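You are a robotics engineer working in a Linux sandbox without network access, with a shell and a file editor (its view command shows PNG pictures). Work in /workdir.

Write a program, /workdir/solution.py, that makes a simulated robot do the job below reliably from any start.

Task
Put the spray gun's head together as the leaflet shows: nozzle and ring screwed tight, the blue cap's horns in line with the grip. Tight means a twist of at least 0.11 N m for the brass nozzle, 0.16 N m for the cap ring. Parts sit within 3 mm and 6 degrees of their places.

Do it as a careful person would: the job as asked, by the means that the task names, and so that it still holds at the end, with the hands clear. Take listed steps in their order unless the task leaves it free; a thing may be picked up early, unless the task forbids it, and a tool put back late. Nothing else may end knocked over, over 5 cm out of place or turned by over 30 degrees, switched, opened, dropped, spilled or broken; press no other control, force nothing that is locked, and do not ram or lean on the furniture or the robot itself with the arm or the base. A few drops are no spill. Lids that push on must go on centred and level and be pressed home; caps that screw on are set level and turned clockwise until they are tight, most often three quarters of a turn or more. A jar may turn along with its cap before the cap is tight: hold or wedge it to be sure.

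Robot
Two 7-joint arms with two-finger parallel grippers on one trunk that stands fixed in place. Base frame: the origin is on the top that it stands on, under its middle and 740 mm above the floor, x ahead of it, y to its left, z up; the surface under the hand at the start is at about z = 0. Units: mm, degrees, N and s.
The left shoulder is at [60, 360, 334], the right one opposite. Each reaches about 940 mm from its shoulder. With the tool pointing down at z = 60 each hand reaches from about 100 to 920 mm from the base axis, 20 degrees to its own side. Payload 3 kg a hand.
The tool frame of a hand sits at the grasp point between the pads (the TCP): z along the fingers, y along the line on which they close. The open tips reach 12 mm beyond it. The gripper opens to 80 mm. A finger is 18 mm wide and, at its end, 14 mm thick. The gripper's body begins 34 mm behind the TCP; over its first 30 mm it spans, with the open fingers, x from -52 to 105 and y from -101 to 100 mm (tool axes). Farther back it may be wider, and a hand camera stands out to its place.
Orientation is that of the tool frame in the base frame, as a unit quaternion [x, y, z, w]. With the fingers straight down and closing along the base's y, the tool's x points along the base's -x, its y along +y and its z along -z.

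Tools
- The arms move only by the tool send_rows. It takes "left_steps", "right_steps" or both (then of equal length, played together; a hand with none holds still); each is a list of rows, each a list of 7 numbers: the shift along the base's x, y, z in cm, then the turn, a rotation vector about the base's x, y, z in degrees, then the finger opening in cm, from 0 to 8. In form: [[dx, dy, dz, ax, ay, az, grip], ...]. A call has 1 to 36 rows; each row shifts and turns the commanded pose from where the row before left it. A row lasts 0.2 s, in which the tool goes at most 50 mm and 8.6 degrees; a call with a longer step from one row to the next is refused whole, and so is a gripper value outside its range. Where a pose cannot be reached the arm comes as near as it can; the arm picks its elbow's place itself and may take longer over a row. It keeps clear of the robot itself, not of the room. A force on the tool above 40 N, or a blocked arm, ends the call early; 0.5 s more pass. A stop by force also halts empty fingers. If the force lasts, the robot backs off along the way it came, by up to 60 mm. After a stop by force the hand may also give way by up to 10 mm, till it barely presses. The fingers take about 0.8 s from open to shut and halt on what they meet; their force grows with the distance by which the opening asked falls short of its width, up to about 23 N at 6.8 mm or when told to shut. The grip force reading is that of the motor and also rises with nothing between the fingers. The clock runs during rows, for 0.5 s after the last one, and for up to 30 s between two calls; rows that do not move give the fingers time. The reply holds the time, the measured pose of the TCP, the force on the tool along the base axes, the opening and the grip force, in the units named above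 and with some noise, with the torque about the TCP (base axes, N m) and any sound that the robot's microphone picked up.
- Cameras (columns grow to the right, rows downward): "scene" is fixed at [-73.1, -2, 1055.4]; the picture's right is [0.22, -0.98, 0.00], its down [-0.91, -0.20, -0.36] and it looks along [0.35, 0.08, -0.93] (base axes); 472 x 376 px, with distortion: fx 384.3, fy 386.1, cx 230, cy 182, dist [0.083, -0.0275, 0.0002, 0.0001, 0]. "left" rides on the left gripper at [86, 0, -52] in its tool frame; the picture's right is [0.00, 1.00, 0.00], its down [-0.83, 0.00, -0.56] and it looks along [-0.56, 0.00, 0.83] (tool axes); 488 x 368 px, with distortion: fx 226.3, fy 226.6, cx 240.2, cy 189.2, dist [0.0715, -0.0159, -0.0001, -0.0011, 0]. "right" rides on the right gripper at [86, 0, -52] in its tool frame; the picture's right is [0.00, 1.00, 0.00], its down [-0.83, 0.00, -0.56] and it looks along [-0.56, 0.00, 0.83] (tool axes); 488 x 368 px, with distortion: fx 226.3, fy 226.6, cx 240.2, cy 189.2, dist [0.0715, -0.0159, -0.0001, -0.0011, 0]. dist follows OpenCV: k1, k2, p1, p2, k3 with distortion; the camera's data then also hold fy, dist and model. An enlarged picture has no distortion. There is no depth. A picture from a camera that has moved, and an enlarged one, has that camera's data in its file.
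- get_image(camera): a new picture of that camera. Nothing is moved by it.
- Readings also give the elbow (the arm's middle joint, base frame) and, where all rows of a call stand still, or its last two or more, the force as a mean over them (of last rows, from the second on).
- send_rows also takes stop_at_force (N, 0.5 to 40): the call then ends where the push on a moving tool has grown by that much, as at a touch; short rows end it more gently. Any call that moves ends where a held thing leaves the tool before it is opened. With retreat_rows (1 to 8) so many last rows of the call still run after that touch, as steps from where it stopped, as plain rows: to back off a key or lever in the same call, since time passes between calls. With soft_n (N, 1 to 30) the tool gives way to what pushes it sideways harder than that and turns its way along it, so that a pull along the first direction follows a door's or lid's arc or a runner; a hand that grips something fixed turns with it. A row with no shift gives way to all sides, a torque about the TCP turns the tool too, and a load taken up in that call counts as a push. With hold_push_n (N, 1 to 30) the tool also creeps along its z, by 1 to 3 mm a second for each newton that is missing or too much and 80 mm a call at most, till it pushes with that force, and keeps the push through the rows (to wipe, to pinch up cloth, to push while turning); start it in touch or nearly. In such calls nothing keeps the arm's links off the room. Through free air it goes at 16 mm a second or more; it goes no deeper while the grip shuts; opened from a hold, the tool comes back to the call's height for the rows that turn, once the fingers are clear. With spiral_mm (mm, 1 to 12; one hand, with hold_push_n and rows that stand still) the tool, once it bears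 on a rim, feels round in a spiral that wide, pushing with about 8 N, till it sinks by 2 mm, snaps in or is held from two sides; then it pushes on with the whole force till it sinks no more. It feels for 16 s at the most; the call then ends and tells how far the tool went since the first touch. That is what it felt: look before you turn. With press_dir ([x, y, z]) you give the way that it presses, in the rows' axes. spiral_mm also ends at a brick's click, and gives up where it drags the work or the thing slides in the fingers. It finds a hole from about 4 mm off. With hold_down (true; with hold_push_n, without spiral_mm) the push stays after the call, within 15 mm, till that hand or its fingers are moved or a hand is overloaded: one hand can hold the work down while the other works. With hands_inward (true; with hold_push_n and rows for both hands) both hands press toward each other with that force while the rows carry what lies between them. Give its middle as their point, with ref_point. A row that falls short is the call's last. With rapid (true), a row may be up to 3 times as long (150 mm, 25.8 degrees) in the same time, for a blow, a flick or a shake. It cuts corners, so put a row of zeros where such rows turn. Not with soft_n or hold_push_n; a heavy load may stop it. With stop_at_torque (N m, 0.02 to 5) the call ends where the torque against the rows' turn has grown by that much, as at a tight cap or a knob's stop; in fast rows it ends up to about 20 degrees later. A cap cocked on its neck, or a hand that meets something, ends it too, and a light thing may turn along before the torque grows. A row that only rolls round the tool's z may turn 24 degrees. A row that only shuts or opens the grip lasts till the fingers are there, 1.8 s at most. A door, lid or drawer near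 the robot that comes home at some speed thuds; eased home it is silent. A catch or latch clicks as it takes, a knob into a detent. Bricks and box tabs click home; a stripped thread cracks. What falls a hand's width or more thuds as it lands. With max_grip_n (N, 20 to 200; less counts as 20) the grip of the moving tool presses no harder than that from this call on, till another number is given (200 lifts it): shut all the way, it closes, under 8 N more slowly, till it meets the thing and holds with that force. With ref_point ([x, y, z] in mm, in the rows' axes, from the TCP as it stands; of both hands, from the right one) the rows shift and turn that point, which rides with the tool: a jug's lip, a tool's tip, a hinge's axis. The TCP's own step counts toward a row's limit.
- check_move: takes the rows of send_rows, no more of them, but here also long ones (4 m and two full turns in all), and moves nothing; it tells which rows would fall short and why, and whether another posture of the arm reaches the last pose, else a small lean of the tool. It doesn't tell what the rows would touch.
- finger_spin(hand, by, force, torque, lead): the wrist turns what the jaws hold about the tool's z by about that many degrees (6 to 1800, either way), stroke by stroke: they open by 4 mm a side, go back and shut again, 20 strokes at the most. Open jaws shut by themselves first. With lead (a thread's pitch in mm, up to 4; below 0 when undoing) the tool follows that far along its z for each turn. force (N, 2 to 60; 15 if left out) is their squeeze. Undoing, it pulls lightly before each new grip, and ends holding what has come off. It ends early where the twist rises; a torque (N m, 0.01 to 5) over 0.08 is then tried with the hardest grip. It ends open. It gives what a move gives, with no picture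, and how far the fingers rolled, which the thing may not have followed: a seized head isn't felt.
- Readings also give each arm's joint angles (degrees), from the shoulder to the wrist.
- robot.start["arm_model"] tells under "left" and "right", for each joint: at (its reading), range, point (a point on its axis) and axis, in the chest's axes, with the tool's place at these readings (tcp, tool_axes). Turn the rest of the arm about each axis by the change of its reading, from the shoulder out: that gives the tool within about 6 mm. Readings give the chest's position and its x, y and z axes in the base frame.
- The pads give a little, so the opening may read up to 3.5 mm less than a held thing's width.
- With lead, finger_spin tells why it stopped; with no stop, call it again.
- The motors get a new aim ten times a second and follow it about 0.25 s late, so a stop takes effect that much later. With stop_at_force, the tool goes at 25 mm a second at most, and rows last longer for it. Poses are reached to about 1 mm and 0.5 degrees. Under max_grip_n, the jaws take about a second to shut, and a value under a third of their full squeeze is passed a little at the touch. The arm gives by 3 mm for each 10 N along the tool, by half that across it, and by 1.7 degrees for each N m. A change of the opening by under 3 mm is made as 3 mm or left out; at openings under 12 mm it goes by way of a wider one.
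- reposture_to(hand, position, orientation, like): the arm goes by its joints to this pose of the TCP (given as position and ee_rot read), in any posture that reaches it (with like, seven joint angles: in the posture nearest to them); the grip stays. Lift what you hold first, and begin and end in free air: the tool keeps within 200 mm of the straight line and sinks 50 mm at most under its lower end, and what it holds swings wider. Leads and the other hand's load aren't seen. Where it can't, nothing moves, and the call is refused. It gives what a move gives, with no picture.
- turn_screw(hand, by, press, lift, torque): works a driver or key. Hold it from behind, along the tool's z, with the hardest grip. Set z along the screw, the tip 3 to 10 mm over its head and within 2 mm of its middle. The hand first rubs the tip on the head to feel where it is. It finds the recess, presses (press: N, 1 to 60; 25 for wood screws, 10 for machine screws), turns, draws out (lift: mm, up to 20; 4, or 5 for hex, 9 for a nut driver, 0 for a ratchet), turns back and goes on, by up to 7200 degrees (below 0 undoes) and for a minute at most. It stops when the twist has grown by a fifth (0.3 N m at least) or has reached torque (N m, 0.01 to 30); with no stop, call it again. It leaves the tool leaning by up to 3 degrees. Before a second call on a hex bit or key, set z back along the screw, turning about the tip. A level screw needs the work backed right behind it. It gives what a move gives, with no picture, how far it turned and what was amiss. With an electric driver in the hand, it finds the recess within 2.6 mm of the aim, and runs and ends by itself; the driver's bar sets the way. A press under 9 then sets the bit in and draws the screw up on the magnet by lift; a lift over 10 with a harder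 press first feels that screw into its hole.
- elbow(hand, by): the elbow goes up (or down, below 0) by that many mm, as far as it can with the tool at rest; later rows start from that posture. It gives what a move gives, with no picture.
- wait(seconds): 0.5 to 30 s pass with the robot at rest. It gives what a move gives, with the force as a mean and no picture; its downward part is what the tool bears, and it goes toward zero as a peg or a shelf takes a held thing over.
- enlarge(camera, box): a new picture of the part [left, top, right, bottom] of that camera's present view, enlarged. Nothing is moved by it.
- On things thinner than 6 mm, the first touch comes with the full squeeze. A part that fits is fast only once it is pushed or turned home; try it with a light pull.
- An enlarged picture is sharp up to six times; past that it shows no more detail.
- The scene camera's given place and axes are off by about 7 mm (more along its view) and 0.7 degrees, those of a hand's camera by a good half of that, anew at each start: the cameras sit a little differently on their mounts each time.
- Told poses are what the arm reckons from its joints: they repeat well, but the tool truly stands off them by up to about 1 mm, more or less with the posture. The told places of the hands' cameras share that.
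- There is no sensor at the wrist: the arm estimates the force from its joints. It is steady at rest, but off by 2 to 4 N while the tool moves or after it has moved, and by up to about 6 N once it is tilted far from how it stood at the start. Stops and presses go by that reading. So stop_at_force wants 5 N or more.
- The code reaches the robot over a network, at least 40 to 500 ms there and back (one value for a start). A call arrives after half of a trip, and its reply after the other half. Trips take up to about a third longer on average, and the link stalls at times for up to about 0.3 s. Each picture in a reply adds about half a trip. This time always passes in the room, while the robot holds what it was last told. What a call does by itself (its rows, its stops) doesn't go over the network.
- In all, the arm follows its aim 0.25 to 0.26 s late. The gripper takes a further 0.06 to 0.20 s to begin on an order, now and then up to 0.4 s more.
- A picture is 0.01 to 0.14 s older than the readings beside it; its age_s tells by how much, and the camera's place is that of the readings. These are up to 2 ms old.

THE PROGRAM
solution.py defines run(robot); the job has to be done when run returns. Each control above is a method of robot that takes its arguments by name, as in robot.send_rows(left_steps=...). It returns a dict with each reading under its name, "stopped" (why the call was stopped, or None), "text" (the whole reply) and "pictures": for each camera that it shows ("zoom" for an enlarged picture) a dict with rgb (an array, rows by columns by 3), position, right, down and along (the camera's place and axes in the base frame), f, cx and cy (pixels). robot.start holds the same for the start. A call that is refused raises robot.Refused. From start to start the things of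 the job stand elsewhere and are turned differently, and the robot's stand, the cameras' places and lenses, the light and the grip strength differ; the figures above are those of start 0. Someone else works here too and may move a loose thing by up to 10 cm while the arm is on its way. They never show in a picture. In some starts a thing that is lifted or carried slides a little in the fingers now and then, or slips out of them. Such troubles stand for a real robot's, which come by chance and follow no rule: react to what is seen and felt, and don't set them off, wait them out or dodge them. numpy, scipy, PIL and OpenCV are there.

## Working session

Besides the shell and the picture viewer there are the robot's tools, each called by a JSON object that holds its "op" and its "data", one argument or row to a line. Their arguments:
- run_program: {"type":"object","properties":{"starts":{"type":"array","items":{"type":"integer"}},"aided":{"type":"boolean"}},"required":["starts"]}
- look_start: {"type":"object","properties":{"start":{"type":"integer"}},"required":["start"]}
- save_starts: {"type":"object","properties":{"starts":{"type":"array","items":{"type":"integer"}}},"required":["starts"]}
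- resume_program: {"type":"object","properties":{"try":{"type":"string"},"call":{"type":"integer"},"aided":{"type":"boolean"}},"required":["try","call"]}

Start 0 reads:
t: 0.0
left_position: [447.4, 313.9, 427.3]
left_ee_rot: [0.001, 1.0, 0.0, 0.0]
left_contact_force: [0.0, 0.0, 0.0]
left_wrist_torque: [0.0, 0.0, 0.0]
left_width: 80.2
left_finger_force: 0.0
left_joint angles: [6.4, -30.7, 0.3, 134.8, 0.2, 75.9, 6.6]
left_elbow: [-30.0, 369.9, 648.2]
right_position: [571.6, -121.7, 385.6]
right_ee_rot: [0.0, 1.0, 0.0, 0.0]
right_contact_force: [0.0, 0.0, 0.0]
right_wrist_torque: [0.0, 0.0, 0.0]
right_width: 80.2
right_finger_force: 0.0
right_joint angles: [20.3, 1.0, 4.7, 109.4, -0.1, 69.7, 25.1]
right_elbow: [140.0, -322.8, 649.0]
chest position: [0.2, 0.1, 334.0]
chest axes: [[1.0, 0.0, 0.0], [0.0, 1.0, 0.0], [0.0, 0.0, 1.0]]
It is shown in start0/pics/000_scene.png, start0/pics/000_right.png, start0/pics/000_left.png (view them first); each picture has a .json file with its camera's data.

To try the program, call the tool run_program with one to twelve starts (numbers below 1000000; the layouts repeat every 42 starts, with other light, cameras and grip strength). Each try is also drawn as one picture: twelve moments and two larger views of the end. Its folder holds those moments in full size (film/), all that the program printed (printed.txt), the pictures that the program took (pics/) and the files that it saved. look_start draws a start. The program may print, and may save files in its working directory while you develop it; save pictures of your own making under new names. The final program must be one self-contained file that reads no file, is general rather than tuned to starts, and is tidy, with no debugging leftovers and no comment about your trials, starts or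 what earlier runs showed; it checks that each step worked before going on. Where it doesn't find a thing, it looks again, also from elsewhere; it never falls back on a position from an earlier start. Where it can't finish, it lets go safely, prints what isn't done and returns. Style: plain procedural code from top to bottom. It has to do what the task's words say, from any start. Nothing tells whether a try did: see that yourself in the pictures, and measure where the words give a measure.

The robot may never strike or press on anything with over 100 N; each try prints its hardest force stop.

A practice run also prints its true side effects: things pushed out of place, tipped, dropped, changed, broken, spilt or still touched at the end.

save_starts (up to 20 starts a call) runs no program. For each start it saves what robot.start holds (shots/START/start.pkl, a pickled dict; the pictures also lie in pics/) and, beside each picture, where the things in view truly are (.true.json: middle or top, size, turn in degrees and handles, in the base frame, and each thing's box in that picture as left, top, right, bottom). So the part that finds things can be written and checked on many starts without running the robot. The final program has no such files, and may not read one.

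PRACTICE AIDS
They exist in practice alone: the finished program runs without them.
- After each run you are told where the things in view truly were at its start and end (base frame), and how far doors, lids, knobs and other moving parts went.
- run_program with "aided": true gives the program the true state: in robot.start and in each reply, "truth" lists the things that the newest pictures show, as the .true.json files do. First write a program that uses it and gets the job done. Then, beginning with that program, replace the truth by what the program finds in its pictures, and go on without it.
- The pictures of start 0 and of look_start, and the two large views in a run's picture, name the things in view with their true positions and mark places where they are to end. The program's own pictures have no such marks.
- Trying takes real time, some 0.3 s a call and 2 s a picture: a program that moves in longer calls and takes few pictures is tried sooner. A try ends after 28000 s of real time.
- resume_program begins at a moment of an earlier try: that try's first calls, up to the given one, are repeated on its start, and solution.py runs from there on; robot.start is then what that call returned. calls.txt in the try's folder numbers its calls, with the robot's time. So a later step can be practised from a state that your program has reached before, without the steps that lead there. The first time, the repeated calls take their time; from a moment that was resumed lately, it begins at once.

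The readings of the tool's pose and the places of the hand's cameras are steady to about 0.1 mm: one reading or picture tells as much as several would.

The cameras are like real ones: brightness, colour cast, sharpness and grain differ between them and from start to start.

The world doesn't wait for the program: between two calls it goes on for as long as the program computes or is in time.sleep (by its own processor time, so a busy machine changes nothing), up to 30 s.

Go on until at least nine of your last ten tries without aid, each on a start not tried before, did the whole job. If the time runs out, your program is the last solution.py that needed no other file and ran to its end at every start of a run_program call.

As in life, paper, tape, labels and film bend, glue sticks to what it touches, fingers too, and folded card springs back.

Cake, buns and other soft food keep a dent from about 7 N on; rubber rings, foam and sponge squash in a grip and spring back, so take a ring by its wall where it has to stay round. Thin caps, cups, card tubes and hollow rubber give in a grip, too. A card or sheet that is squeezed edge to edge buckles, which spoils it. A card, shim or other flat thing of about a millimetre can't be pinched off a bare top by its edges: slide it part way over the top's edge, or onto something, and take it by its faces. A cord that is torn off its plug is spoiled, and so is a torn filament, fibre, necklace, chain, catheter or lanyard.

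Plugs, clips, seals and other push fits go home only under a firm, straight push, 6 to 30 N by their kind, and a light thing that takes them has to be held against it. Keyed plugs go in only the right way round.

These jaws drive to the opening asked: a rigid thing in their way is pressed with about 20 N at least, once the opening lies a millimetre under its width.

```bash
cd /workdir; ls -laR . | head -50; for f in start0/pics/*.json; do echo $f; cat $f; echo; done; nproc; free -g; python3 -V
```

```text
.:
total 16
drwxr-xr-x  4 agent agent 4096 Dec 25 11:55 .
drwxr-xr-x 22 root  root  4096 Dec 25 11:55 ..
drwxr-xr-x  2 agent agent 4096 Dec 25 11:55 pics
drwxr-xr-x  3 agent agent 4096 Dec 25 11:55 start0

./pics:
total 8
drwxr-xr-x 2 agent agent 4096 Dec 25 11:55 .
drwxr-xr-x 4 agent agent 4096 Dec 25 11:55 ..

./start0:
total 12
drwxr-xr-x 3 agent agent 4096 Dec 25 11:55 .
drwxr-xr-x 4 agent agent 4096 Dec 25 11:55 ..
drwxr-xr-x 2 agent agent 4096 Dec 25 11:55 pics

./start0/pics:
total 672
drwxr-xr-x 2 agent agent   4096 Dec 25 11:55 .
drwxr-xr-x 3 agent agent   4096 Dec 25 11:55 ..
-rw-r--r-- 1 agent agent    268 Jan  1  1970 000_left.json
-rw-r--r-- 1 agent agent 207342 Jan  1  1970 000_left.png
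-rw-r--r-- 1 agent agent    271 Jan  1  1970 000_right.json
-rw-r--r-- 1 agent agent 235060 Jan  1  1970 000_right.png
-rw-r--r-- 1 agent agent    272 Jan  1  1970 000_scene.json
-rw-r--r-- 1 agent agent 219585 Jan  1  1970 000_scene.png
start0/pics/000_left.json
{"position": [360.9, 314.9, 478.8], "right": [-0.0002, 1.0, -0.0], "down": [0.8265, 0.0002, 0.563], "along": [0.563, 0.0001, -0.8265], "f": 226.3, "cx": 240.2, "cy": 189.2, "fy": 226.6, "dist": [0.0715, -0.0159, -0.0001, -0.0011, 0], "model": "radial", "age_s": 0.024}
start0/pics/000_right.json
{"position": [484.7, -120.8, 437.6], "right": [-0.001, 1.0, -0.0002], "down": [0.8267, 0.001, 0.5626], "along": [0.5626, 0.0003, -0.8267], "f": 226.3, "cx": 240.2, "cy": 189.2, "fy": 226.6, "dist": [0.0715, -0.0159, -0.0001, -0.0011, 0], "model": "radial", "age_s": 0.02}
start0/pics/000_scene.json
{"position": [-73.1, -2.0, 1055.4], "right": [0.2159, -0.9764, 0.0], "down": [-0.9114, -0.2015, -0.3588], "along": [0.3504, 0.0775, -0.9334], "f": 384.3, "cx": 230.0, "cy": 182.0, "fy": 386.1, "dist": [0.083, -0.0275, 0.0002, 0.0001, 0], "model": "radial", "age_s": 0.096}
2
               total        used        free      shared  buff/cache   available
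Mem:               3           0           3           0           0           3
Swap:              0           0           0
Python 3.13.15
```

View /workdir/start0/pics/000_scene.png

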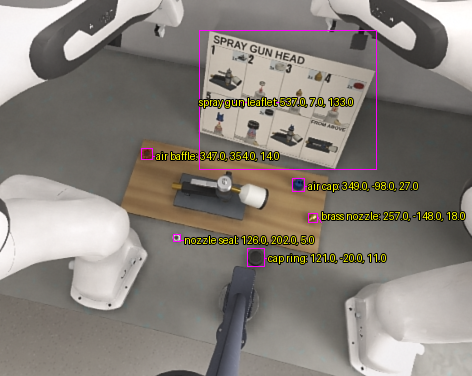

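View /workdir/start0/pics/000_right.png

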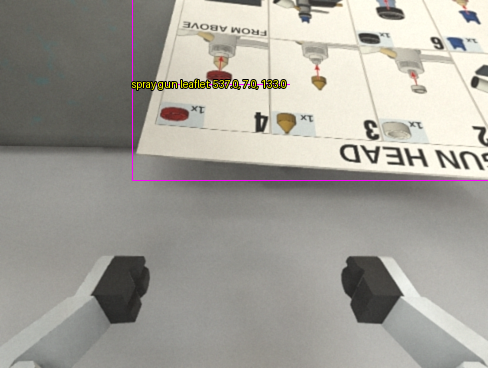

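View /workdir/start0/pics/000_left.png

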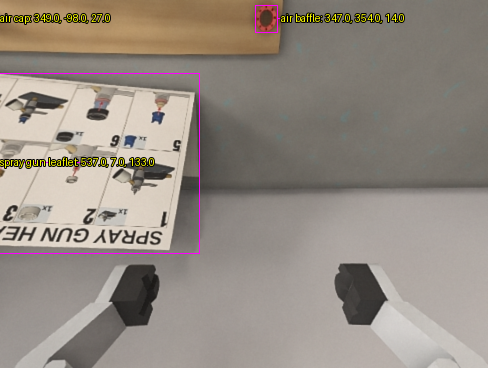

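{"op": "save_starts", "data": {
  "starts": [0,1,2,3,4,5,6,7,8,9,10,11,12,13,14,15,16,17,18,19]
}}

```text
shots/0: start.pkl, pics/000_scene.true.json, pics/000_right.true.json, pics/000_left.true.json
shots/1: start.pkl, pics/000_scene.true.json, pics/000_right.true.json, pics/000_left.true.json
shots/2: start.pkl, pics/000_scene.true.json, pics/000_right.true.json, pics/000_left.true.json
shots/3: start.pkl, pics/000_scene.true.json, pics/000_right.true.json, pics/000_left.true.json
shots/4: start.pkl, pics/000_scene.true.json, pics/000_right.true.json, pics/000_left.true.json
shots/5: start.pkl, pics/000_scene.true.json, pics/000_right.true.json, pics/000_left.true.json
shots/6: start.pkl, pics/000_scene.true.json, pics/000_right.true.json, pics/000_left.true.json
shots/7: start.pkl, pics/000_scene.true.json, pics/000_right.true.json, pics/000_left.true.json
shots/8: start.pkl, pics/000_scene.true.json, pics/000_right.true.json, pics/000_left.true.json
shots/9: start.pkl, pics/000_scene.true.json, pics/000_right.true.json, pics/000_left.true.json
shots/10: start.pkl, pics/000_scene.true.json, pics/000_right.true.json, pics/000_left.true.json
shots/11: start.pkl, pics/000_scene.true.json, pics/000_right.true.json, pics/000_left.true.json
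shots/12: start.pkl, pics/000_scene.true.json, pics/000_right.true.json, pics/000_left.true.json
shots/13: start.pkl, pics/000_scene.true.json, pics/000_right.true.json, pics/000_left.true.json
shots/14: start.pkl, pics/000_scene.true.json, pics/000_right.true.json, pics/000_left.true.json
shots/15: start.pkl, pics/000_scene.true.json, pics/000_right.true.json, pics/000_left.true.json
shots/16: start.pkl, pics/000_scene.true.json, pics/000_right.true.json, pics/000_left.true.json
shots/17: start.pkl, pics/000_scene.true.json, pics/000_right.true.json, pics/000_left.true.json
shots/18: start.pkl, pics/000_scene.true.json, pics/000_right.true.json, pics/000_left.true.json
shots/19: start.pkl, pics/000_scene.true.json, pics/000_right.true.json, pics/000_left.true.json
```

{"op": "look_start", "data": {
  "start": 1
}}

```text
t: 0.0
left_position: [551.0, 155.3, 394.3]
left_ee_rot: [0.0, 1.0, 0.0, 0.0]
left_contact_force: [0.0, 0.0, 0.0]
left_wrist_torque: [0.0, 0.0, 0.0]
left_width: 80.1
left_finger_force: 0.0
left_joint angles: [17.8, -4.9, 4.6, 115.0, 0.5, 69.9, 22.3]
left_elbow: [110.0, 337.0, 656.3]
right_position: [552.7, -246.1, 433.2]
right_ee_rot: [0.0, 1.0, 0.0, 0.0]
right_contact_force: [0.0, 0.0, 0.0]
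right_wrist_torque: [0.0, 0.0, 0.0]
right_width: 80.1
right_finger_force: 0.0
right_joint angles: [7.0, -10.2, 5.5, 115.1, 1.0, 75.1, 12.2]
right_elbow: [84.2, -348.8, 660.1]
chest position: [0.3, -0.1, 334.0]
chest axes: [[1.0, 0.0, 0.0], [0.0, 1.0, 0.0], [0.0, 0.0, 1.0]]
pictures: runs/002_start1/pics/000_scene.png, runs/002_start1/pics/000_right.png, runs/002_start1/pics/000_left.png
```

```bash
cd /workdir; cat shots/0/pics/000_scene.true.json; echo; ls shots/0 shots/0/pics; python3 -c "
import pickle
s=pickle.load(open('shots/0/start.pkl','rb'))
for k,v in s.items():
    if k=='pictures':
        for c,p in v.items(): print(c,{a:(b if a!='rgb' else b.shape) for a,b in p.items()})
    else: print(k,':',v)
"
```

```text
{"time_s": 0.0, "things": [{"name": "nozzle seal", "centre": [126.0, 202.0, 5.0], "size": [19.0, 18.0, 9.0], "yaw": 111.0, "tilt": 0, "foot_top_z": [0.0, 9.0], "box": [173, 234, 180, 241]}, {"name": "air baffle", "centre": [347.0, 354.0, 14.0], "size": [33.0, 31.0, 9.0], "yaw": -132.0, "tilt": 0, "foot_top_z": [9.0, 18.0], "box": [141, 148, 152, 159]}, {"name": "air cap", "centre": [349.0, -98.0, 27.0], "size": [33.0, 31.0, 36.0], "yaw": -94.0, "tilt": 0, "foot_top_z": [9.0, 45.0], "box": [292, 178, 304, 191]}, {"name": "brass nozzle", "centre": [257.0, -148.0, 18.0], "size": [20.0, 19.0, 24.0], "yaw": -125.0, "tilt": 90, "foot_top_z": [9.0, 28.0], "box": [308, 213, 317, 222]}, {"name": "cap ring", "centre": [121.0, -20.0, 11.0], "size": [45.0, 43.0, 21.0], "yaw": 41.0, "tilt": 0, "foot_top_z": [0.0, 21.0], "box": [247, 248, 264, 266]}, {"name": "spray gun leaflet", "centre": [537.0, 7.0, 133.0], "size": [420.0, 193.0, 265.0], "yaw": -94.0, "tilt": 0, "foot_top_z": [0.0, 265.0], "box": [199, 30, 376, 169]}]}
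shots/0:
pics
start.pkl

shots/0/pics:
000_left.json
000_left.png
000_left.true.json
000_right.json
000_right.png
000_right.true.json
000_scene.json
000_scene.png
000_scene.true.json
stopped : None
text : t: 0.0
left_position: [447.4, 313.9, 427.3]
left_ee_rot: [0.001, 1.0, 0.0, 0.0]
left_contact_force: [0.0, 0.0, 0.0]
left_wrist_torque: [0.0, 0.0, 0.0]
left_width: 80.2
left_finger_force: 0.0
left_joint angles: [6.4, -30.7, 0.3, 134.8, 0.2, 75.9, 6.6]
left_elbow: [-30.0, 369.9, 648.2]
right_position: [571.6, -121.7, 385.6]
right_ee_rot: [0.0, 1.0, 0.0, 0.0]
right_contact_force: [0.0, 0.0, 0.0]
right_wrist_torque: [0.0, 0.0, 0.0]
right_width: 80.2
right_finger_force: 0.0
right_joint angles: [20.3, 1.0, 4.7, 109.4, -0.1, 69.7, 25.1]
right_elbow: [140.0, -322.8, 649.0]
chest position: [0.2, 0.1, 334.0]
chest axes: [[1.0, 0.0, 0.0], [0.0, 1.0, 0.0], [0.0, 0.0, 1.0]]
t : 0.0
left_position : [447.4, 313.9, 427.3]
left_ee_rot : [0.001, 1.0, 0.0, 0.0]
left_contact_force : [0.0, 0.0, 0.0]
left_wrist_torque : [0.0, 0.0, 0.0]
left_width : 80.2
left_finger_force : 0.0
left_joint angles : [6.4, -30.7, 0.3, 134.8, 0.2, 75.9, 6.6]
left_elbow : [-30.0, 369.9, 648.2]
right_position : [571.6, -121.7, 385.6]
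right_ee_rot : [0.0, 1.0, 0.0, 0.0]
right_contact_force : [0.0, 0.0, 0.0]
right_wrist_torque : [0.0, 0.0, 0.0]
right_width : 80.2
right_finger_force : 0.0
right_joint angles : [20.3, 1.0, 4.7, 109.4, -0.1, 69.7, 25.1]
right_elbow : [140.0, -322.8, 649.0]
chest position : [0.2, 0.1, 334.0]
chest axes : [[1.0, 0.0, 0.0], [0.0, 1.0, 0.0], [0.0, 0.0, 1.0]]
scene {'position': array([ -73.1,   -2. , 1055.4]), 'right': array([ 0.2159, -0.9764,  0.    ]), 'down': array([-0.9114, -0.2015, -0.3588]), 'along': array([ 0.3504,  0.0775, -0.9334]), 'f': 384.3, 'cx': 230.0, 'cy': 182.0, 'fy': 386.1, 'dist': array([ 0.083 , -0.0275,  0.0002,  0.0001,  0.    ]), 'model': 'radial', 'age_s': 0.096, 'rgb': (376, 472, 3)}
right {'position': array([ 484.7, -120.8,  437.6]), 'right': array([-1.e-03,  1.e+00, -2.e-04]), 'down': array([0.8267, 0.001 , 0.5626]), 'along': array([ 5.626e-01,  3.000e-04, -8.267e-01]), 'f': 226.3, 'cx': 240.2, 'cy': 189.2, 'fy': 226.6, 'dist': array([ 0.0715, -0.0159, -0.0001, -0.0011,  0.    ]), 'model': 'radial', 'age_s': 0.02, 'rgb': (368, 488, 3)}
left {'position': array([360.9, 314.9, 478.8]), 'right': array([-2.e-04,  1.e+00, -0.e+00]), 'down': array([8.265e-01, 2.000e-04, 5.630e-01]), 'along': array([ 5.630e-01,  1.000e-04, -8.265e-01]), 'f': 226.3, 'cx': 240.2, 'cy': 189.2, 'fy': 226.6, 'dist': array([ 0.0715, -0.0159, -0.0001, -0.0011,  0.    ]), 'model': 'radial', 'age_s': 0.024, 'rgb': (368, 488, 3)}
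arm_model : {'left': {'at': [6.4, -30.7, 0.31, 134.82, 0.17, 75.88, 6.57], 'range': [[-164.0, 164.0], [-99.0, 99.0], [-164.0, 164.0], [6.0, 174.0], [-164.0, 164.0], [-33.0, 179.0], [-209.0, 119.0]], 'point': [[60.0, 360.0, 0.0], [60.0, 360.0, 0.0], [-100.3, 378.0, 271.8], [-29.9, 369.6, 313.9], [360.0, 324.1, 300.2], [360.0, 324.1, 300.2], [447.4, 314.0, 193.2]], 'axis': [[0.0, 0.0, -1.0], [0.1114, 0.9938, 0.0], [0.5073, -0.0569, -0.8599], [0.116, 0.9933, 0.0027], [-0.9633, 0.1118, 0.244], [0.1153, 0.9933, -0.0001], [0.0, 0.0001, 1.0]], 'slides': [False, False, False, False, False, False, False], 'tcp': [447.4, 314.0, 93.2], 'tool_axes': [[-1.0, 0.0009, 0.0], [0.0009, 1.0, -0.0001], [0.0, -0.0001, -1.0]]}, 'right': {'at': [20.27, 0.96, 4.75, 109.37, -0.08, 69.68, 25.06], 'range': [[-164.0, 164.0], [-99.0, 99.0], [-164.0, 164.0], [6.0, 174.0], [-164.0, 164.0], [-33.0, 179.0], [-209.0, 119.0]], 'point': [[60.0, -360.0, 0.0], [60.0, -360.0, 0.0], [65.0, -358.2, 316.0], [139.7, -323.3, 314.6], [492.0, -158.8, 258.6], [492.0, -158.8, 258.6], [571.7, -121.6, 151.5]], 'axis': [[0.0, 0.0, 1.0], [-0.3465, 0.9381, 0.0], [0.0158, 0.0058, 0.9999], [-0.4229, 0.9062, 0.0014], [0.8495, 0.397, -0.3474], [-0.4233, 0.906, 0.0001], [-0.0002, 0.0001, -1.0]], 'slides': [False, False, False, False, False, False, False], 'tcp': [571.7, -121.6, 51.5], 'tool_axes': [[-1.0, 0.0002, 0.0002], [0.0002, 1.0, 0.0001], [-0.0002, 0.0001, -1.0]]}}
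```

```bash
cd /workdir; python3 -c "
from PIL import Image
W=Image.new('RGB',(472*4,376*3))
for i in range(12):
    W.paste(Image.open(f'shots/{i}/pics/000_scene.png'),(472*(i%4),376*(i//4)))
W.save('pics/m1.png')
"
```

```text
(no output)
```

View /workdir/pics/m1.png

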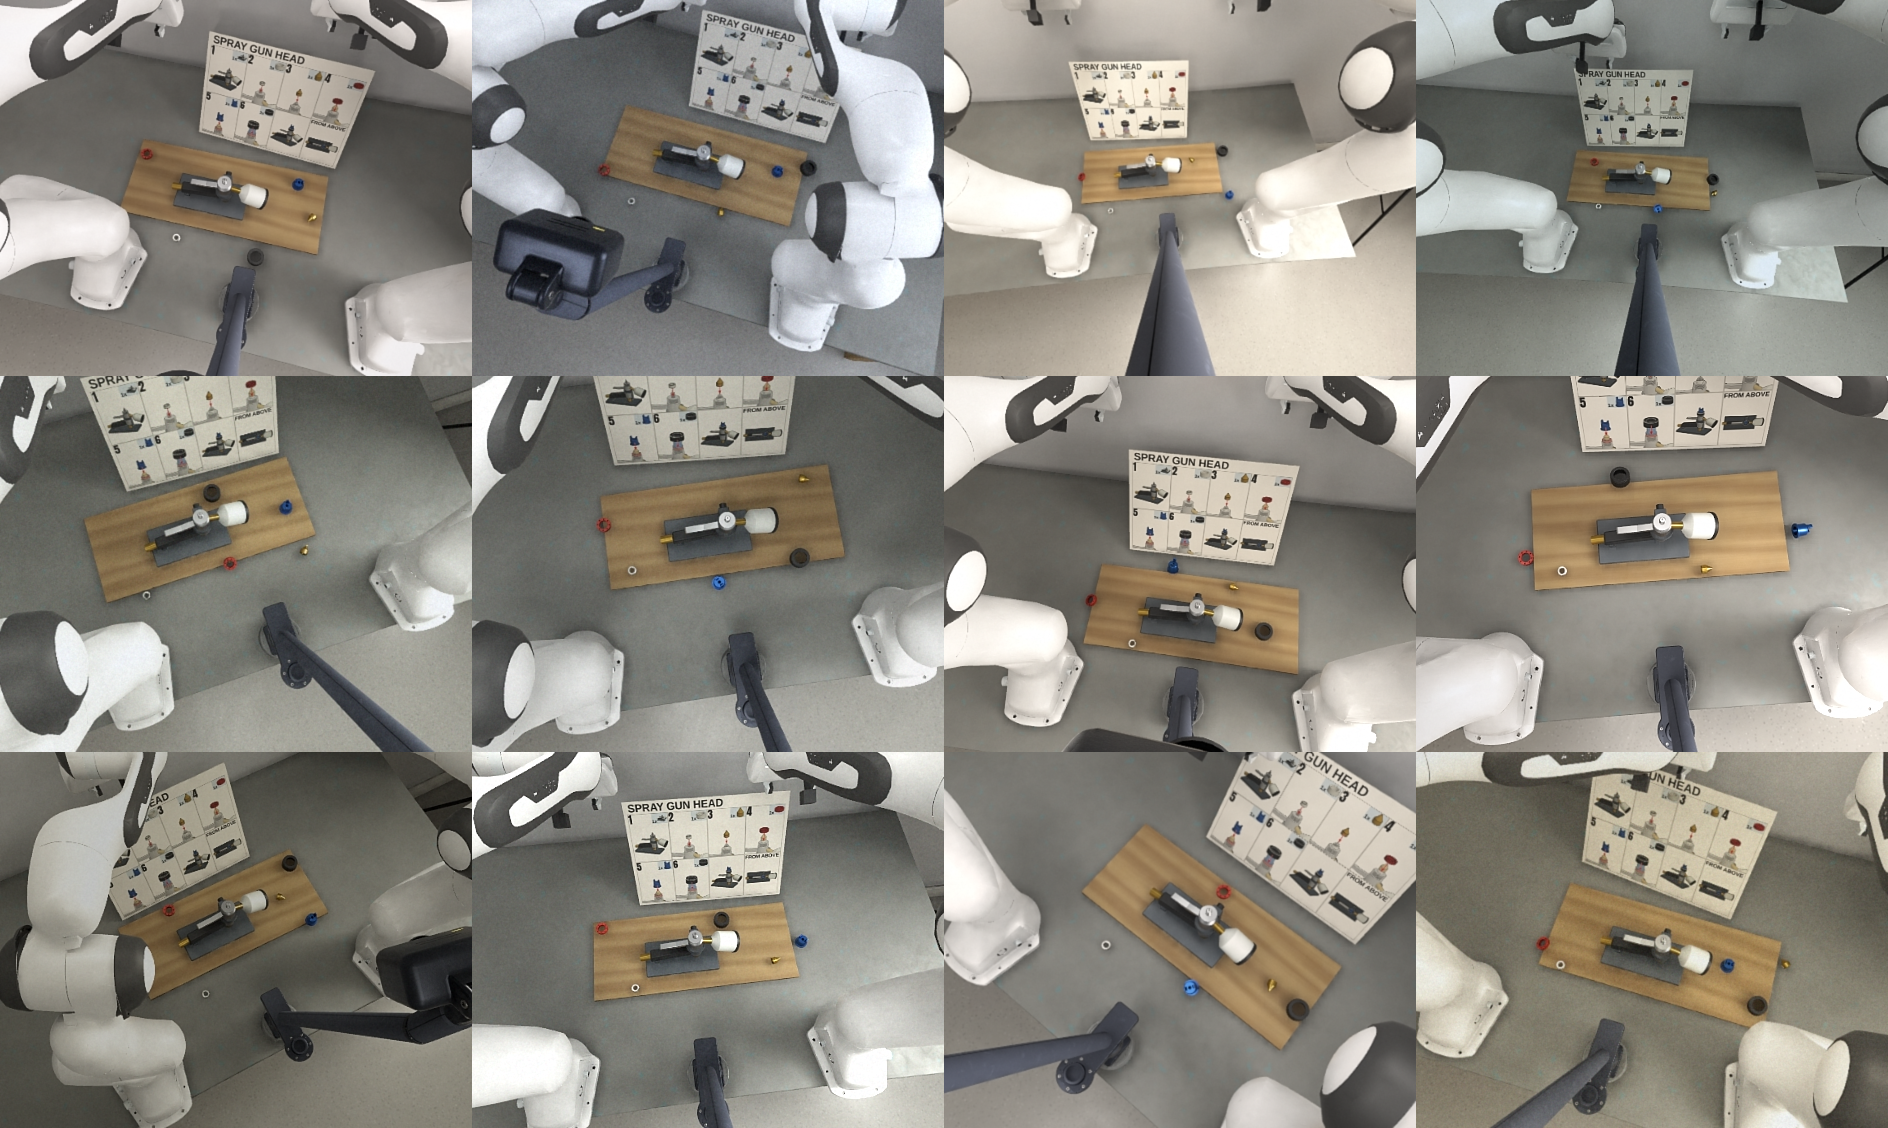

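{"op": "save_starts", "data": {
  "starts": [20,21,22,23,24,25,26,27,28,29,30,31,32,33,34,35,36,37,38,39]
}}

```text
shots/20: start.pkl, pics/000_scene.true.json, pics/000_right.true.json, pics/000_left.true.json
shots/21: start.pkl, pics/000_scene.true.json, pics/000_right.true.json, pics/000_left.true.json
shots/22: start.pkl, pics/000_scene.true.json, pics/000_right.true.json, pics/000_left.true.json
shots/23: start.pkl, pics/000_scene.true.json, pics/000_right.true.json, pics/000_left.true.json
shots/24: start.pkl, pics/000_scene.true.json, pics/000_right.true.json, pics/000_left.true.json
shots/25: start.pkl, pics/000_scene.true.json, pics/000_right.true.json, pics/000_left.true.json
shots/26: start.pkl, pics/000_scene.true.json, pics/000_right.true.json, pics/000_left.true.json
shots/27: start.pkl, pics/000_scene.true.json, pics/000_right.true.json, pics/000_left.true.json
shots/28: start.pkl, pics/000_scene.true.json, pics/000_right.true.json, pics/000_left.true.json
shots/29: start.pkl, pics/000_scene.true.json, pics/000_right.true.json, pics/000_left.true.json
shots/30: start.pkl, pics/000_scene.true.json, pics/000_right.true.json, pics/000_left.true.json
shots/31: start.pkl, pics/000_scene.true.json, pics/000_right.true.json, pics/000_left.true.json
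shots/32: start.pkl, pics/000_scene.true.json, pics/000_right.true.json, pics/000_left.true.json
shots/33: start.pkl, pics/000_scene.true.json, pics/000_right.true.json, pics/000_left.true.json
shots/34: start.pkl, pics/000_scene.true.json, pics/000_right.true.json, pics/000_left.true.json
shots/35: start.pkl, pics/000_scene.true.json, pics/000_right.true.json, pics/000_left.true.json
shots/36: start.pkl, pics/000_scene.true.json, pics/000_right.true.json, pics/000_left.true.json
shots/37: start.pkl, pics/000_scene.true.json, pics/000_right.true.json, pics/000_left.true.json
shots/38: start.pkl, pics/000_scene.true.json, pics/000_right.true.json, pics/000_left.true.json
shots/39: start.pkl, pics/000_scene.true.json, pics/000_right.true.json, pics/000_left.true.json
```

{"op": "save_starts", "data": {
  "starts": [40,41,42,43,44,45]
}}

```text
shots/40: start.pkl, pics/000_scene.true.json, pics/000_right.true.json, pics/000_left.true.json
shots/41: start.pkl, pics/000_scene.true.json, pics/000_right.true.json, pics/000_left.true.json
shots/42: start.pkl, pics/000_scene.true.json, pics/000_right.true.json, pics/000_left.true.json
shots/43: start.pkl, pics/000_scene.true.json, pics/000_right.true.json, pics/000_left.true.json
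shots/44: start.pkl, pics/000_scene.true.json, pics/000_right.true.json, pics/000_left.true.json
shots/45: start.pkl, pics/000_scene.true.json, pics/000_right.true.json, pics/000_left.true.json
```

```bash
cd /workdir; cat > tab.py <<'E'
import json,glob,collections
D=collections.defaultdict(dict)
for i in range(46):
    for c in ('scene','left','right'):
        for t in json.load(open(f'shots/{i}/pics/000_{c}.true.json'))['things']:
            D[t['name']][i]=t
print(list(D))
for i in range(46):
    s=f'{i:2d} '
    for n in D:
        t=D[n].get(i)
        if t: s+=f"|{n.split()[-1][:4]} {t['centre'][0]:.0f},{t['centre'][1]:.0f} y{t['yaw']:.0f} t{t['tilt']} z{t['foot_top_z'][0]:.0f}-{t['foot_top_z'][1]:.0f} "
    print(s)
E
python3 tab.py
```

```text
['nozzle seal', 'air baffle', 'air cap', 'brass nozzle', 'cap ring', 'spray gun leaflet', 'spray gun', 'spray gun work board']
 0 |seal 126,202 y111 t0 z0-9 |baff 347,354 y-132 t0 z9-18 |cap 349,-98 y-94 t0 z9-45 |nozz 257,-148 y-125 t90 z9-28 |ring 121,-20 y41 t0 z0-21 |leaf 537,7 y-94 t0 z0-265 
 1 |seal 162,167 y-140 t0 z0-9 |baff 227,272 y-13 t0 z9-18 |cap 360,-210 y84 t0 z9-45 |nozz 204,-85 y95 t85 z0-21 |ring 394,-293 y-145 t17 z-3-35 |leaf 588,-115 y-91 t0 z0-265 |gun 310,13 y-90 t0 z9-176 
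 2 |baff 276,334 y-31 t32 z-3-28 |cap 150,-254 y-1 t0 z0-36 |nozz 316,-118 y134 t90 z9-28 |ring 348,-259 y174 t0 z0-21 |leaf 537,93 y-93 t0 z0-265 
 3 |baff 340,246 y-116 t0 z9-18 |cap 152,-29 y26 t23 z-2-48 |nozz 240,-252 y55 t90 z0-19 |ring 292,-244 y93 t15 z0-33 |leaf 529,87 y-87 t0 z0-265 |gun 260,63 y-90 t0 z9-176 |boar 280,50 y-90 t0 z0-9 
 4 |seal 202,281 y-33 t0 z0-9 |baff 212,57 y-158 t35 z-3-28 |cap 306,-129 y154 t0 z9-45 |nozz 187,-138 y-133 t90 z-4-23 |ring 404,43 y152 t0 z9-30 |leaf 569,40 y-93 t0 z0-265 |gun 310,113 y-90 t0 z9-176 
 5 |seal 253,224 y139 t0 z9-18 |baff 371,278 y126 t0 z9-18 |cap 196,25 y30 t0 z0-36 |nozz 413,-215 y-18 t90 z9-28 |ring 225,-171 y-48 t0 z9-30 |leaf 598,20 y-94 t0 z0-265 
 6 |seal 130,151 y45 t0 z9-18 |baff 232,285 y-129 t27 z-3-26 |cap 362,75 y-17 t19 z-1-46 |nozz 321,-102 y-16 t90 z9-28 |ring 209,-188 y121 t0 z9-30 |leaf 502,2 y-89 t0 z0-265 
 7 |seal 252,217 y-79 t0 z9-18 |baff 289,297 y-144 t0 z0-9 |cap 303,-318 y170 t96 z-8-36 |nozz 231,-99 y4 t90 z9-28 |ring 456,76 y37 t17 z-2-36 |leaf 613,-56 y-93 t0 z0-265 |gun 310,13 y-90 t0 z9-176 |boar 330,0 y-90 t0 z0-9 
 8 |seal 162,140 y-144 t0 z0-9 |baff 427,127 y-72 t0 z9-18 |cap 216,-222 y98 t0 z9-45 |nozz 314,-178 y-45 t90 z9-28 |ring 398,-253 y-43 t0 z9-30 |leaf 567,51 y-88 t0 z0-265 
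 9 |seal 235,168 y-86 t0 z9-18 |baff 420,254 y-97 t0 z9-18 |cap 316,-308 y-142 t0 z0-36 |nozz 268,-224 y14 t90 z9-28 |ring 404,-90 y-151 t0 z9-30 |leaf 576,-69 y-92 t0 z0-265 |gun 310,13 y-90 t0 z9-176 
10 |seal 155,150 y9 t0 z0-9 |baff 420,25 y-42 t0 z9-18 |cap 196,-56 y-37 t17 z-2-46 |nozz 309,-186 y-77 t90 z9-28 |ring 303,-259 y99 t0 z9-30 |leaf 604,-65 y-90 t0 z0-265 |gun 310,13 y-90 t0 z9-176 |boar 330,0 y-90 t0 z0-9 
11 |seal 177,175 y-100 t0 z9-18 |baff 217,237 y-29 t25 z-2-24 |cap 293,-215 y88 t0 z9-45 |nozz 343,-347 y138 t90 z0-19 |ring 217,-303 y95 t0 z9-30 |leaf 536,3 y-96 t0 z0-265 |gun 260,-37 y-90 t0 z9-176 
12 |baff 382,276 y174 t0 z9-18 |cap 202,67 y86 t24 z0-46 |ring 216,-75 y45 t0 z9-30 |leaf 575,-58 y-88 t0 z0-265 |gun 310,13 y-90 t0 z9-176 |boar 330,0 y-90 t0 z0-9 
13 |seal 253,175 y-4 t0 z9-18 |baff 363,308 y-99 t0 z0-9 |cap 403,-135 y61 t0 z9-45 |nozz 218,-50 y-123 t90 z9-28 |ring 263,-292 y20 t16 z-1-35 |leaf 602,12 y-93 t0 z0-265 
14 |baff 227,151 y-20 t0 z9-18 |cap 230,-256 y73 t0 z9-45 |nozz 358,-311 y135 t90 z9-28 |ring 410,-50 y-121 t0 z9-30 |leaf 573,-110 y-94 t0 z0-265 |gun 310,-87 y-90 t0 z9-176 
15 |seal 232,176 y-45 t0 z9-18 |baff 223,248 y-150 t0 z9-18 |cap 225,-41 y-77 t0 z9-45 |nozz 330,-207 y136 t90 z9-28 |ring 271,-307 y-1 t0 z0-21 |leaf 588,-35 y-83 t0 z0-265 |gun 310,13 y-90 t0 z9-176 
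16 |seal 85,193 y112 t0 z0-9 |baff 375,406 y-29 t0 z0-9 |cap 259,-130 y152 t0 z9-45 |nozz 219,175 y-19 t90 z9-28 |ring 302,-62 y-161 t0 z9-30 |leaf 617,164 y-92 t0 z0-265 |gun 310,113 y-90 t0 z9-176 |boar 330,100 y-90 t0 z0-9 
17 |seal 174,192 y-175 t0 z9-18 |baff 279,216 y-112 t0 z9-18 |cap 330,-165 y-20 t0 z9-45 |nozz 235,-161 y-151 t90 z9-28 |ring 148,-43 y-14 t14 z-1-33 |leaf 532,-53 y-87 t0 z0-265 
18 |seal 219,158 y-177 t0 z9-18 |baff 234,268 y-107 t0 z9-18 |cap 481,123 y77 t96 z-8-36 |nozz 400,101 y166 t90 z9-28 |ring 257,-265 y13 t0 z9-30 |leaf 610,-43 y-87 t0 z0-265 |gun 310,13 y-90 t0 z9-176 |boar 330,0 y-90 t0 z0-9 
19 |seal 139,44 y74 t0 z0-9 |baff 419,3 y94 t0 z9-18 |cap 417,55 y109 t0 z9-45 |nozz 167,31 y-176 t90 z-3-22 |ring 334,-349 y90 t13 z0-31 |leaf 600,-98 y-86 t0 z0-265 
20 |seal 171,152 y144 t0 z0-9 |baff 228,235 y-110 t0 z9-18 |cap 225,-184 y-54 t0 z9-45 |nozz 224,-271 y-160 t90 z9-28 |ring 302,-298 y-157 t14 z-1-33 |leaf 571,50 y-88 t0 z0-265 |gun 310,13 y-90 t0 z9-176 |boar 330,0 y-90 t0 z0-9 
21 |seal 209,330 y-164 t45 z-1-21 |baff 286,393 y7 t0 z9-18 |cap 196,-100 y-84 t0 z0-36 |nozz 199,-32 y127 t90 z0-19 |ring 379,-15 y-143 t0 z9-30 |leaf 595,161 y-86 t0 z0-265 |gun 310,163 y-90 t0 z9-176 |boar 330,150 y-90 t0 z0-9 
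22 |seal 141,135 y-104 t0 z0-9 |baff 448,137 y-87 t34 z0-26 |cap 414,-103 y-110 t0 z9-45 |nozz 212,-51 y-89 t90 z9-28 |ring 403,-242 y77 t0 z9-30 |leaf 604,4 y-83 t0 z0-265 |gun 310,13 y-90 t0 z9-176 
23 |seal 229,202 y-112 t0 z9-18 |baff 254,286 y-66 t25 z-2-24 |cap 397,-310 y-99 t0 z0-36 |nozz 206,57 y19 t90 z0-19 |ring 418,92 y-81 t0 z9-30 |leaf 620,41 y-92 t0 z0-265 
24 |seal 157,-198 y91 t35 z0-18 |baff 221,-64 y-117 t26 z-2-25 |cap 364,-541 y34 t0 z9-45 |nozz 346,-309 y-155 t90 z9-28 |ring 282,-642 y18 t16 z-1-34 |leaf 561,-347 y-89 t0 z0-265 |gun 260,-337 y-90 t0 z9-176 |boar 280,-350 y-90 t0 z0-9 
25 |baff 209,266 y-27 t26 z-2-25 |cap 335,-176 y99 t0 z9-45 |ring 418,-55 y-165 t0 z9-30 |leaf 570,-29 y-89 t0 z0-265 |gun 310,13 y-90 t0 z9-176 |boar 330,0 y-90 t0 z0-9 
26 |seal 226,265 y-84 t0 z9-18 |baff 376,312 y37 t0 z9-18 |cap 371,-80 y-144 t0 z9-45 |nozz 157,-193 y142 t87 z-1-22 |ring 169,-40 y-21 t0 z9-30 |leaf 546,6 y-93 t0 z0-265 |gun 260,63 y-90 t0 z9-176 
27 |seal 284,287 y-95 t0 z9-18 |baff 418,262 y117 t0 z9-18 |cap 197,118 y104 t17 z-1-45 |nozz 196,187 y-44 t90 z0-19 |ring 283,-156 y36 t0 z9-30 |leaf 580,51 y-93 t0 z0-265 |gun 310,113 y-90 t0 z9-176 |boar 330,100 y-90 t0 z0-9 
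28 |seal 195,143 y-70 t0 z0-9 |baff 351,324 y113 t0 z9-18 |cap 405,135 y33 t0 z9-45 |nozz 203,16 y172 t90 z0-19 |ring 399,-235 y160 t23 z-2-39 |leaf 580,23 y-87 t0 z0-265 |gun 310,63 y-90 t0 z9-176 |boar 330,50 y-90 t0 z0-9 
29 |seal 75,189 y-156 t0 z0-9 |baff 258,231 y0 t0 z9-18 |cap 383,171 y-51 t0 z9-45 |nozz 164,-209 y-113 t90 z9-28 |ring 292,-153 y61 t0 z9-30 |leaf 539,95 y-86 t0 z0-265 |gun 260,63 y-90 t0 z9-176 |boar 280,50 y-90 t0 z0-9 
30 |seal 191,217 y-21 t180 z0-9 |baff 442,241 y-155 t0 z9-18 |cap 262,-237 y-150 t0 z9-45 |nozz 202,-274 y-15 t90 z-4-23 |ring 331,-285 y-167 t22 z-1-38 |leaf 606,-51 y-91 t0 z0-265 |gun 310,13 y-90 t0 z9-176 |boar 330,0 y-90 t0 z0-9 
31 |seal 159,213 y27 t43 z-2-21 |baff 155,77 y-36 t21 z-2-22 |cap 257,-208 y-25 t0 z9-45 |nozz 198,-148 y35 t90 z9-28 |ring 219,-274 y116 t0 z9-30 |leaf 531,-11 y-85 t0 z0-265 |gun 260,13 y-90 t0 z9-176 
32 |baff 209,165 y141 t25 z-3-25 |cap 384,-134 y175 t0 z9-45 |nozz 333,-93 y24 t90 z9-28 |ring 202,14 y-134 t16 z-2-35 |leaf 588,39 y-95 t0 z0-265 
33 |seal 206,198 y-90 t90 z-4-22 |baff 301,374 y48 t0 z9-18 |cap 255,-53 y97 t0 z9-45 |nozz 233,16 y-115 t90 z9-28 |ring 221,-157 y-128 t0 z9-30 |leaf 607,47 y-87 t0 z0-265 |gun 310,113 y-90 t0 z9-176 
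34 |seal 219,201 y129 t0 z9-18 |baff 320,371 y167 t0 z9-18 |cap 327,-66 y-74 t0 z9-45 |nozz 260,-43 y-119 t90 z9-28 |ring 198,-82 y-175 t14 z0-32 |leaf 608,95 y-95 t0 z0-265 |gun 310,113 y-90 t0 z9-176 
35 |seal 136,156 y-4 t0 z0-9 |baff 453,103 y31 t23 z-2-23 |cap 211,-281 y58 t24 z-2-48 |nozz 409,-300 y69 t90 z0-19 |ring 351,-274 y-23 t0 z9-30 |leaf 607,16 y-92 t0 z0-265 |gun 310,13 y-90 t0 z9-176 
36 |seal 223,198 y-132 t0 z9-18 |baff 376,188 y-54 t0 z9-18 |cap 383,-254 y12 t0 z9-45 |nozz 288,-283 y-2 t90 z9-28 |ring 220,-270 y177 t19 z-3-37 |leaf 593,-77 y-88 t0 z0-265 |gun 310,13 y-90 t0 z9-176 |boar 330,0 y-90 t0 z0-9 
37 |seal 121,138 y-75 t0 z0-9 |baff 224,-104 y165 t0 z9-18 |cap 198,19 y118 t18 z-2-46 |nozz 251,-205 y-25 t90 z9-28 |ring 453,30 y81 t19 z-1-36 |leaf 598,-109 y-88 t0 z0-265 |gun 310,-37 y-90 t0 z9-176 
38 |seal 133,157 y-129 t0 z0-9 |baff 253,358 y-3 t0 z0-9 |cap 397,-148 y-77 t0 z9-45 |nozz 230,-49 y45 t90 z9-28 |ring 219,-197 y47 t0 z9-30 |leaf 567,-14 y-89 t0 z0-265 |gun 310,63 y-90 t0 z9-176 |boar 330,50 y-90 t0 z0-9 
39 |baff 373,36 y-161 t0 z9-18 |cap 225,-254 y-35 t0 z9-45 |nozz 182,-144 y144 t90 z9-28 |ring 366,-266 y-45 t0 z9-30 |leaf 557,-103 y-94 t0 z0-265 |gun 260,13 y-90 t0 z9-176 
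40 |seal 178,204 y-92 t0 z0-9 |baff 410,10 y-136 t0 z9-18 |cap 417,-95 y-38 t0 z9-45 |nozz 198,-72 y124 t90 z0-19 |ring 222,-169 y-3 t0 z9-30 |leaf 592,45 y-82 t0 z0-265 |gun 310,63 y-90 t0 z9-176 
41 |seal 27,161 y-86 t0 z0-9 |baff 305,114 y167 t0 z9-18 |cap 318,-250 y-136 t0 z9-45 |nozz 299,-104 y-165 t90 z9-28 |ring 109,-74 y-65 t21 z-2-38 |leaf 486,-134 y-91 t0 z0-265 |gun 210,13 y-90 t0 z9-176 
42 |seal 126,202 y111 t0 z0-9 |baff 347,354 y-132 t0 z9-18 |cap 349,-98 y-94 t0 z9-45 |nozz 257,-148 y-125 t90 z9-28 |ring 121,-20 y41 t0 z0-21 |leaf 537,7 y-94 t0 z0-265 
43 |seal 162,167 y-140 t0 z0-9 |baff 227,272 y-13 t0 z9-18 |cap 360,-210 y84 t0 z9-45 |nozz 204,-85 y95 t85 z0-21 |ring 394,-292 y-145 t17 z-3-35 |leaf 588,-115 y-91 t0 z0-265 
44 |seal 126,217 y-78 t0 z0-9 |baff 276,334 y-31 t32 z-3-28 |cap 150,-254 y-1 t0 z0-36 |nozz 316,-118 y134 t90 z9-28 |ring 348,-259 y174 t0 z0-21 |leaf 537,93 y-93 t0 z0-265 
45 |seal 153,203 y72 t0 z0-9 |baff 340,246 y-116 t0 z9-18 |cap 152,-29 y26 t23 z-2-48 |nozz 240,-252 y55 t90 z0-19 |ring 292,-244 y93 t15 z0-33 |leaf 529,87 y-87 t0 z0-265 
```

```bash
cd /workdir; cat > solution.py <<'E'
import numpy as np, json
def run(robot):
    print(json.dumps(robot.start.get('truth'), indent=0)[:6000])
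    for box in [(195,28,290,110),(280,40,378,120),(195,80,290,160),(270,95,365,172),(168,160,272,230),(205,165,250,205)]:
        r=robot.enlarge(camera='scene', box=list(box))
        print(r['text'])
        print({k:(v if k!='rgb' else v.shape) for k,v in r['pictures']['zoom'].items()})
E
```

```text
(no output)
```

{"op": "run_program", "data": {
  "starts": [0],
  "aided": true
}}

```text
start 0: the program ran to its end; ended at 1 s after 6 calls; force stops 0; side effects: none; picture: runs/005_start0/film.png
truly, at the start (base frame, mm): nozzle seal middle [126.0, 202.0, 5.0], turned 111.0 degrees; air baffle middle [347.0, 354.0, 14.0], turned -132.0 degrees; air cap middle [349.0, -98.0, 27.0], turned -94.0 degrees; brass nozzle middle [257.0, -148.0, 18.0], turned -125.0 degrees; cap ring middle [121.0, -20.0, 11.0], turned 41.0 degrees; spray gun leaflet middle [537.0, 7.0, 133.0], turned -94.0 degrees
truly, at the end (base frame, mm): nozzle seal middle [126.0, 202.0, 5.0], turned 111.0 degrees; air baffle middle [347.0, 354.0, 14.0], turned -132.0 degrees; air cap middle [349.0, -98.0, 27.0], turned -94.0 degrees; brass nozzle middle [257.0, -148.0, 18.0], turned -125.0 degrees; cap ring middle [121.0, -20.0, 11.0], turned 41.0 degrees; spray gun leaflet middle [537.0, 7.0, 133.0], turned -94.0 degrees
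14.0
],
"size": [
33.0,
31.0,
9.0
],
"yaw": -132.0,
"tilt": 0,
"foot_top_z": [
9.0,
18.0
]
},
{
"name": "air cap",
"centre": [
349.0,
-98.0,
27.0
],
"size": [
33.0,
31.0,
36.0
],
"yaw": -94.0,
"tilt": 0,
"foot_top_z": [
9.0,
45.0
]
},
{
"name": "brass nozzle",
"centre": [
257.0,
-148.0,
18.0
],
"size": [
20.0,
19.0,
24.0
],
"yaw": -125.0,
"tilt": 90,
"foot_top_z": [
9.0,
28.0
]
},
{
"name": "cap ring",
"centre": [
121.0,
-20.0,
11.0
],
"size": [
45.0,
43.0,
21.0
],
"yaw": 41.0,
"tilt": 0,
"foot_top_z": [
0.0,
21.0
]
},
{
"name": "spray gun leaflet",
"centre": [
537.0,
7.0,
133.0
],
"size": [
420.0,
193.0,
265.0
],
"yaw": -94.0,
"tilt": 0,
"foot_top_z": [
0.0,
265.0
]
}
]
4.69 times; it has an f, cx and cy of its own
{'position': array([ -73.1,   -2. , 1055.4]), 'right': array([ 0.2159, -0.9764,  0.    ]), 'down': array([-0.9114, -0.2015, -0.3588]), 'along': array([ 0.3504,  0.0775, -0.9334]), 'f': 1803.9, 'cx': 177.8, 'cy': 710.9, 'age_s': 0.052, 'rgb': (376, 472, 3)}
4.78 times; it has an f, cx and cy of its own
{'position': array([ -73.1,   -2. , 1055.4]), 'right': array([ 0.2159, -0.9764,  0.    ]), 'down': array([-0.9114, -0.2015, -0.3588]), 'along': array([ 0.3504,  0.0775, -0.9334]), 'f': 1835.3, 'cx': -230.9, 'cy': 667.0, 'age_s': 0.055, 'rgb': (376, 472, 3)}
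4.76 times; it has an f, cx and cy of its own
{'position': array([ -73.1,   -2. , 1055.4]), 'right': array([ 0.2159, -0.9764,  0.    ]), 'down': array([-0.9114, -0.2015, -0.3588]), 'along': array([ 0.3504,  0.0775, -0.9334]), 'f': 1827.8, 'cx': 176.8, 'cy': 480.2, 'age_s': 0.065, 'rgb': (376, 472, 3)}
4.93 times; it has an f, cx and cy of its own
{'position': array([ -73.1,   -2. , 1055.4]), 'right': array([ 0.2159, -0.9764,  0.    ]), 'down': array([-0.9114, -0.2015, -0.3588]), 'along': array([ 0.3504,  0.0775, -0.9334]), 'f': 1893.4, 'cx': -191.7, 'cy': 424.7, 'age_s': 0.085, 'rgb': (376, 472, 3)}
4.55 times; it has an f, cx and cy of its own
{'position': array([ -73.1,   -2. , 1055.4]), 'right': array([ 0.2159, -0.9764,  0.    ]), 'down': array([-0.9114, -0.2015, -0.3588]), 'along': array([ 0.3504,  0.0775, -0.9334]), 'f': 1747.4, 'cx': 281.2, 'cy': 129.2, 'age_s': 0.085, 'rgb': (376, 472, 3)}
9.44 times; it has an f, cx and cy of its own
{'position': array([ -73.1,   -2. , 1055.4]), 'right': array([ 0.2159, -0.9764,  0.    ]), 'down': array([-0.9114, -0.2015, -0.3588]), 'along': array([ 0.3504,  0.0775, -0.9334]), 'f': 3629.7, 'cx': 259.5, 'cy': 159.8, 'age_s': 0.048, 'rgb': (376, 472, 3)}
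```

```bash
cd /workdir; ls -R runs/005_start0; cat runs/005_start0/calls.txt; cat > mont.py <<'E'
import sys
from PIL import Image
def mont(files,out,cols=3,scale=1):
    ims=[Image.open(f).convert('RGB') for f in files]
    w=max(i.width for i in ims);h=max(i.height for i in ims)
    w=int(w*scale);h=int(h*scale)
    rows=(len(ims)+cols-1)//cols
    W=Image.new('RGB',(w*cols,h*rows))
    for k,i in enumerate(ims):
        W.paste(i.resize((int(i.width*scale),int(i.height*scale)),Image.LANCZOS),(w*(k%cols),h*(k//cols)))
    W.save(out)
if __name__=='__main__':
    mont(sys.argv[4:],sys.argv[1],int(sys.argv[2]),float(sys.argv[3]))
E
python3 mont.py pics/m2.png 2 1.6 runs/005_start0/pics/*zoom*.png
```

```text
runs/005_start0:
calls.txt
film
film.png
pics
printed.txt
solution.py

runs/005_start0/film:
00_0s.png
01_0s.png
02_0s.png
03_0s.png
04_0s.png
05_0s.png
06_1s.png
07_1s.png
08_1s.png
09_1s.png
10_1s.png
11_1s.png

runs/005_start0/pics:
000_left.json
000_left.png
000_right.json
000_right.png
000_scene.json
000_scene.png
001_zoom.json
001_zoom.png
002_zoom.json
002_zoom.png
003_zoom.json
003_zoom.png
004_zoom.json
004_zoom.png
005_zoom.json
005_zoom.png
006_zoom.json
006_zoom.png
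1 0.1 s enlarge
2 0.4 s enlarge
3 0.6 s enlarge
4 0.8 s enlarge
5 1.0 s enlarge
6 1.2 s enlarge
```

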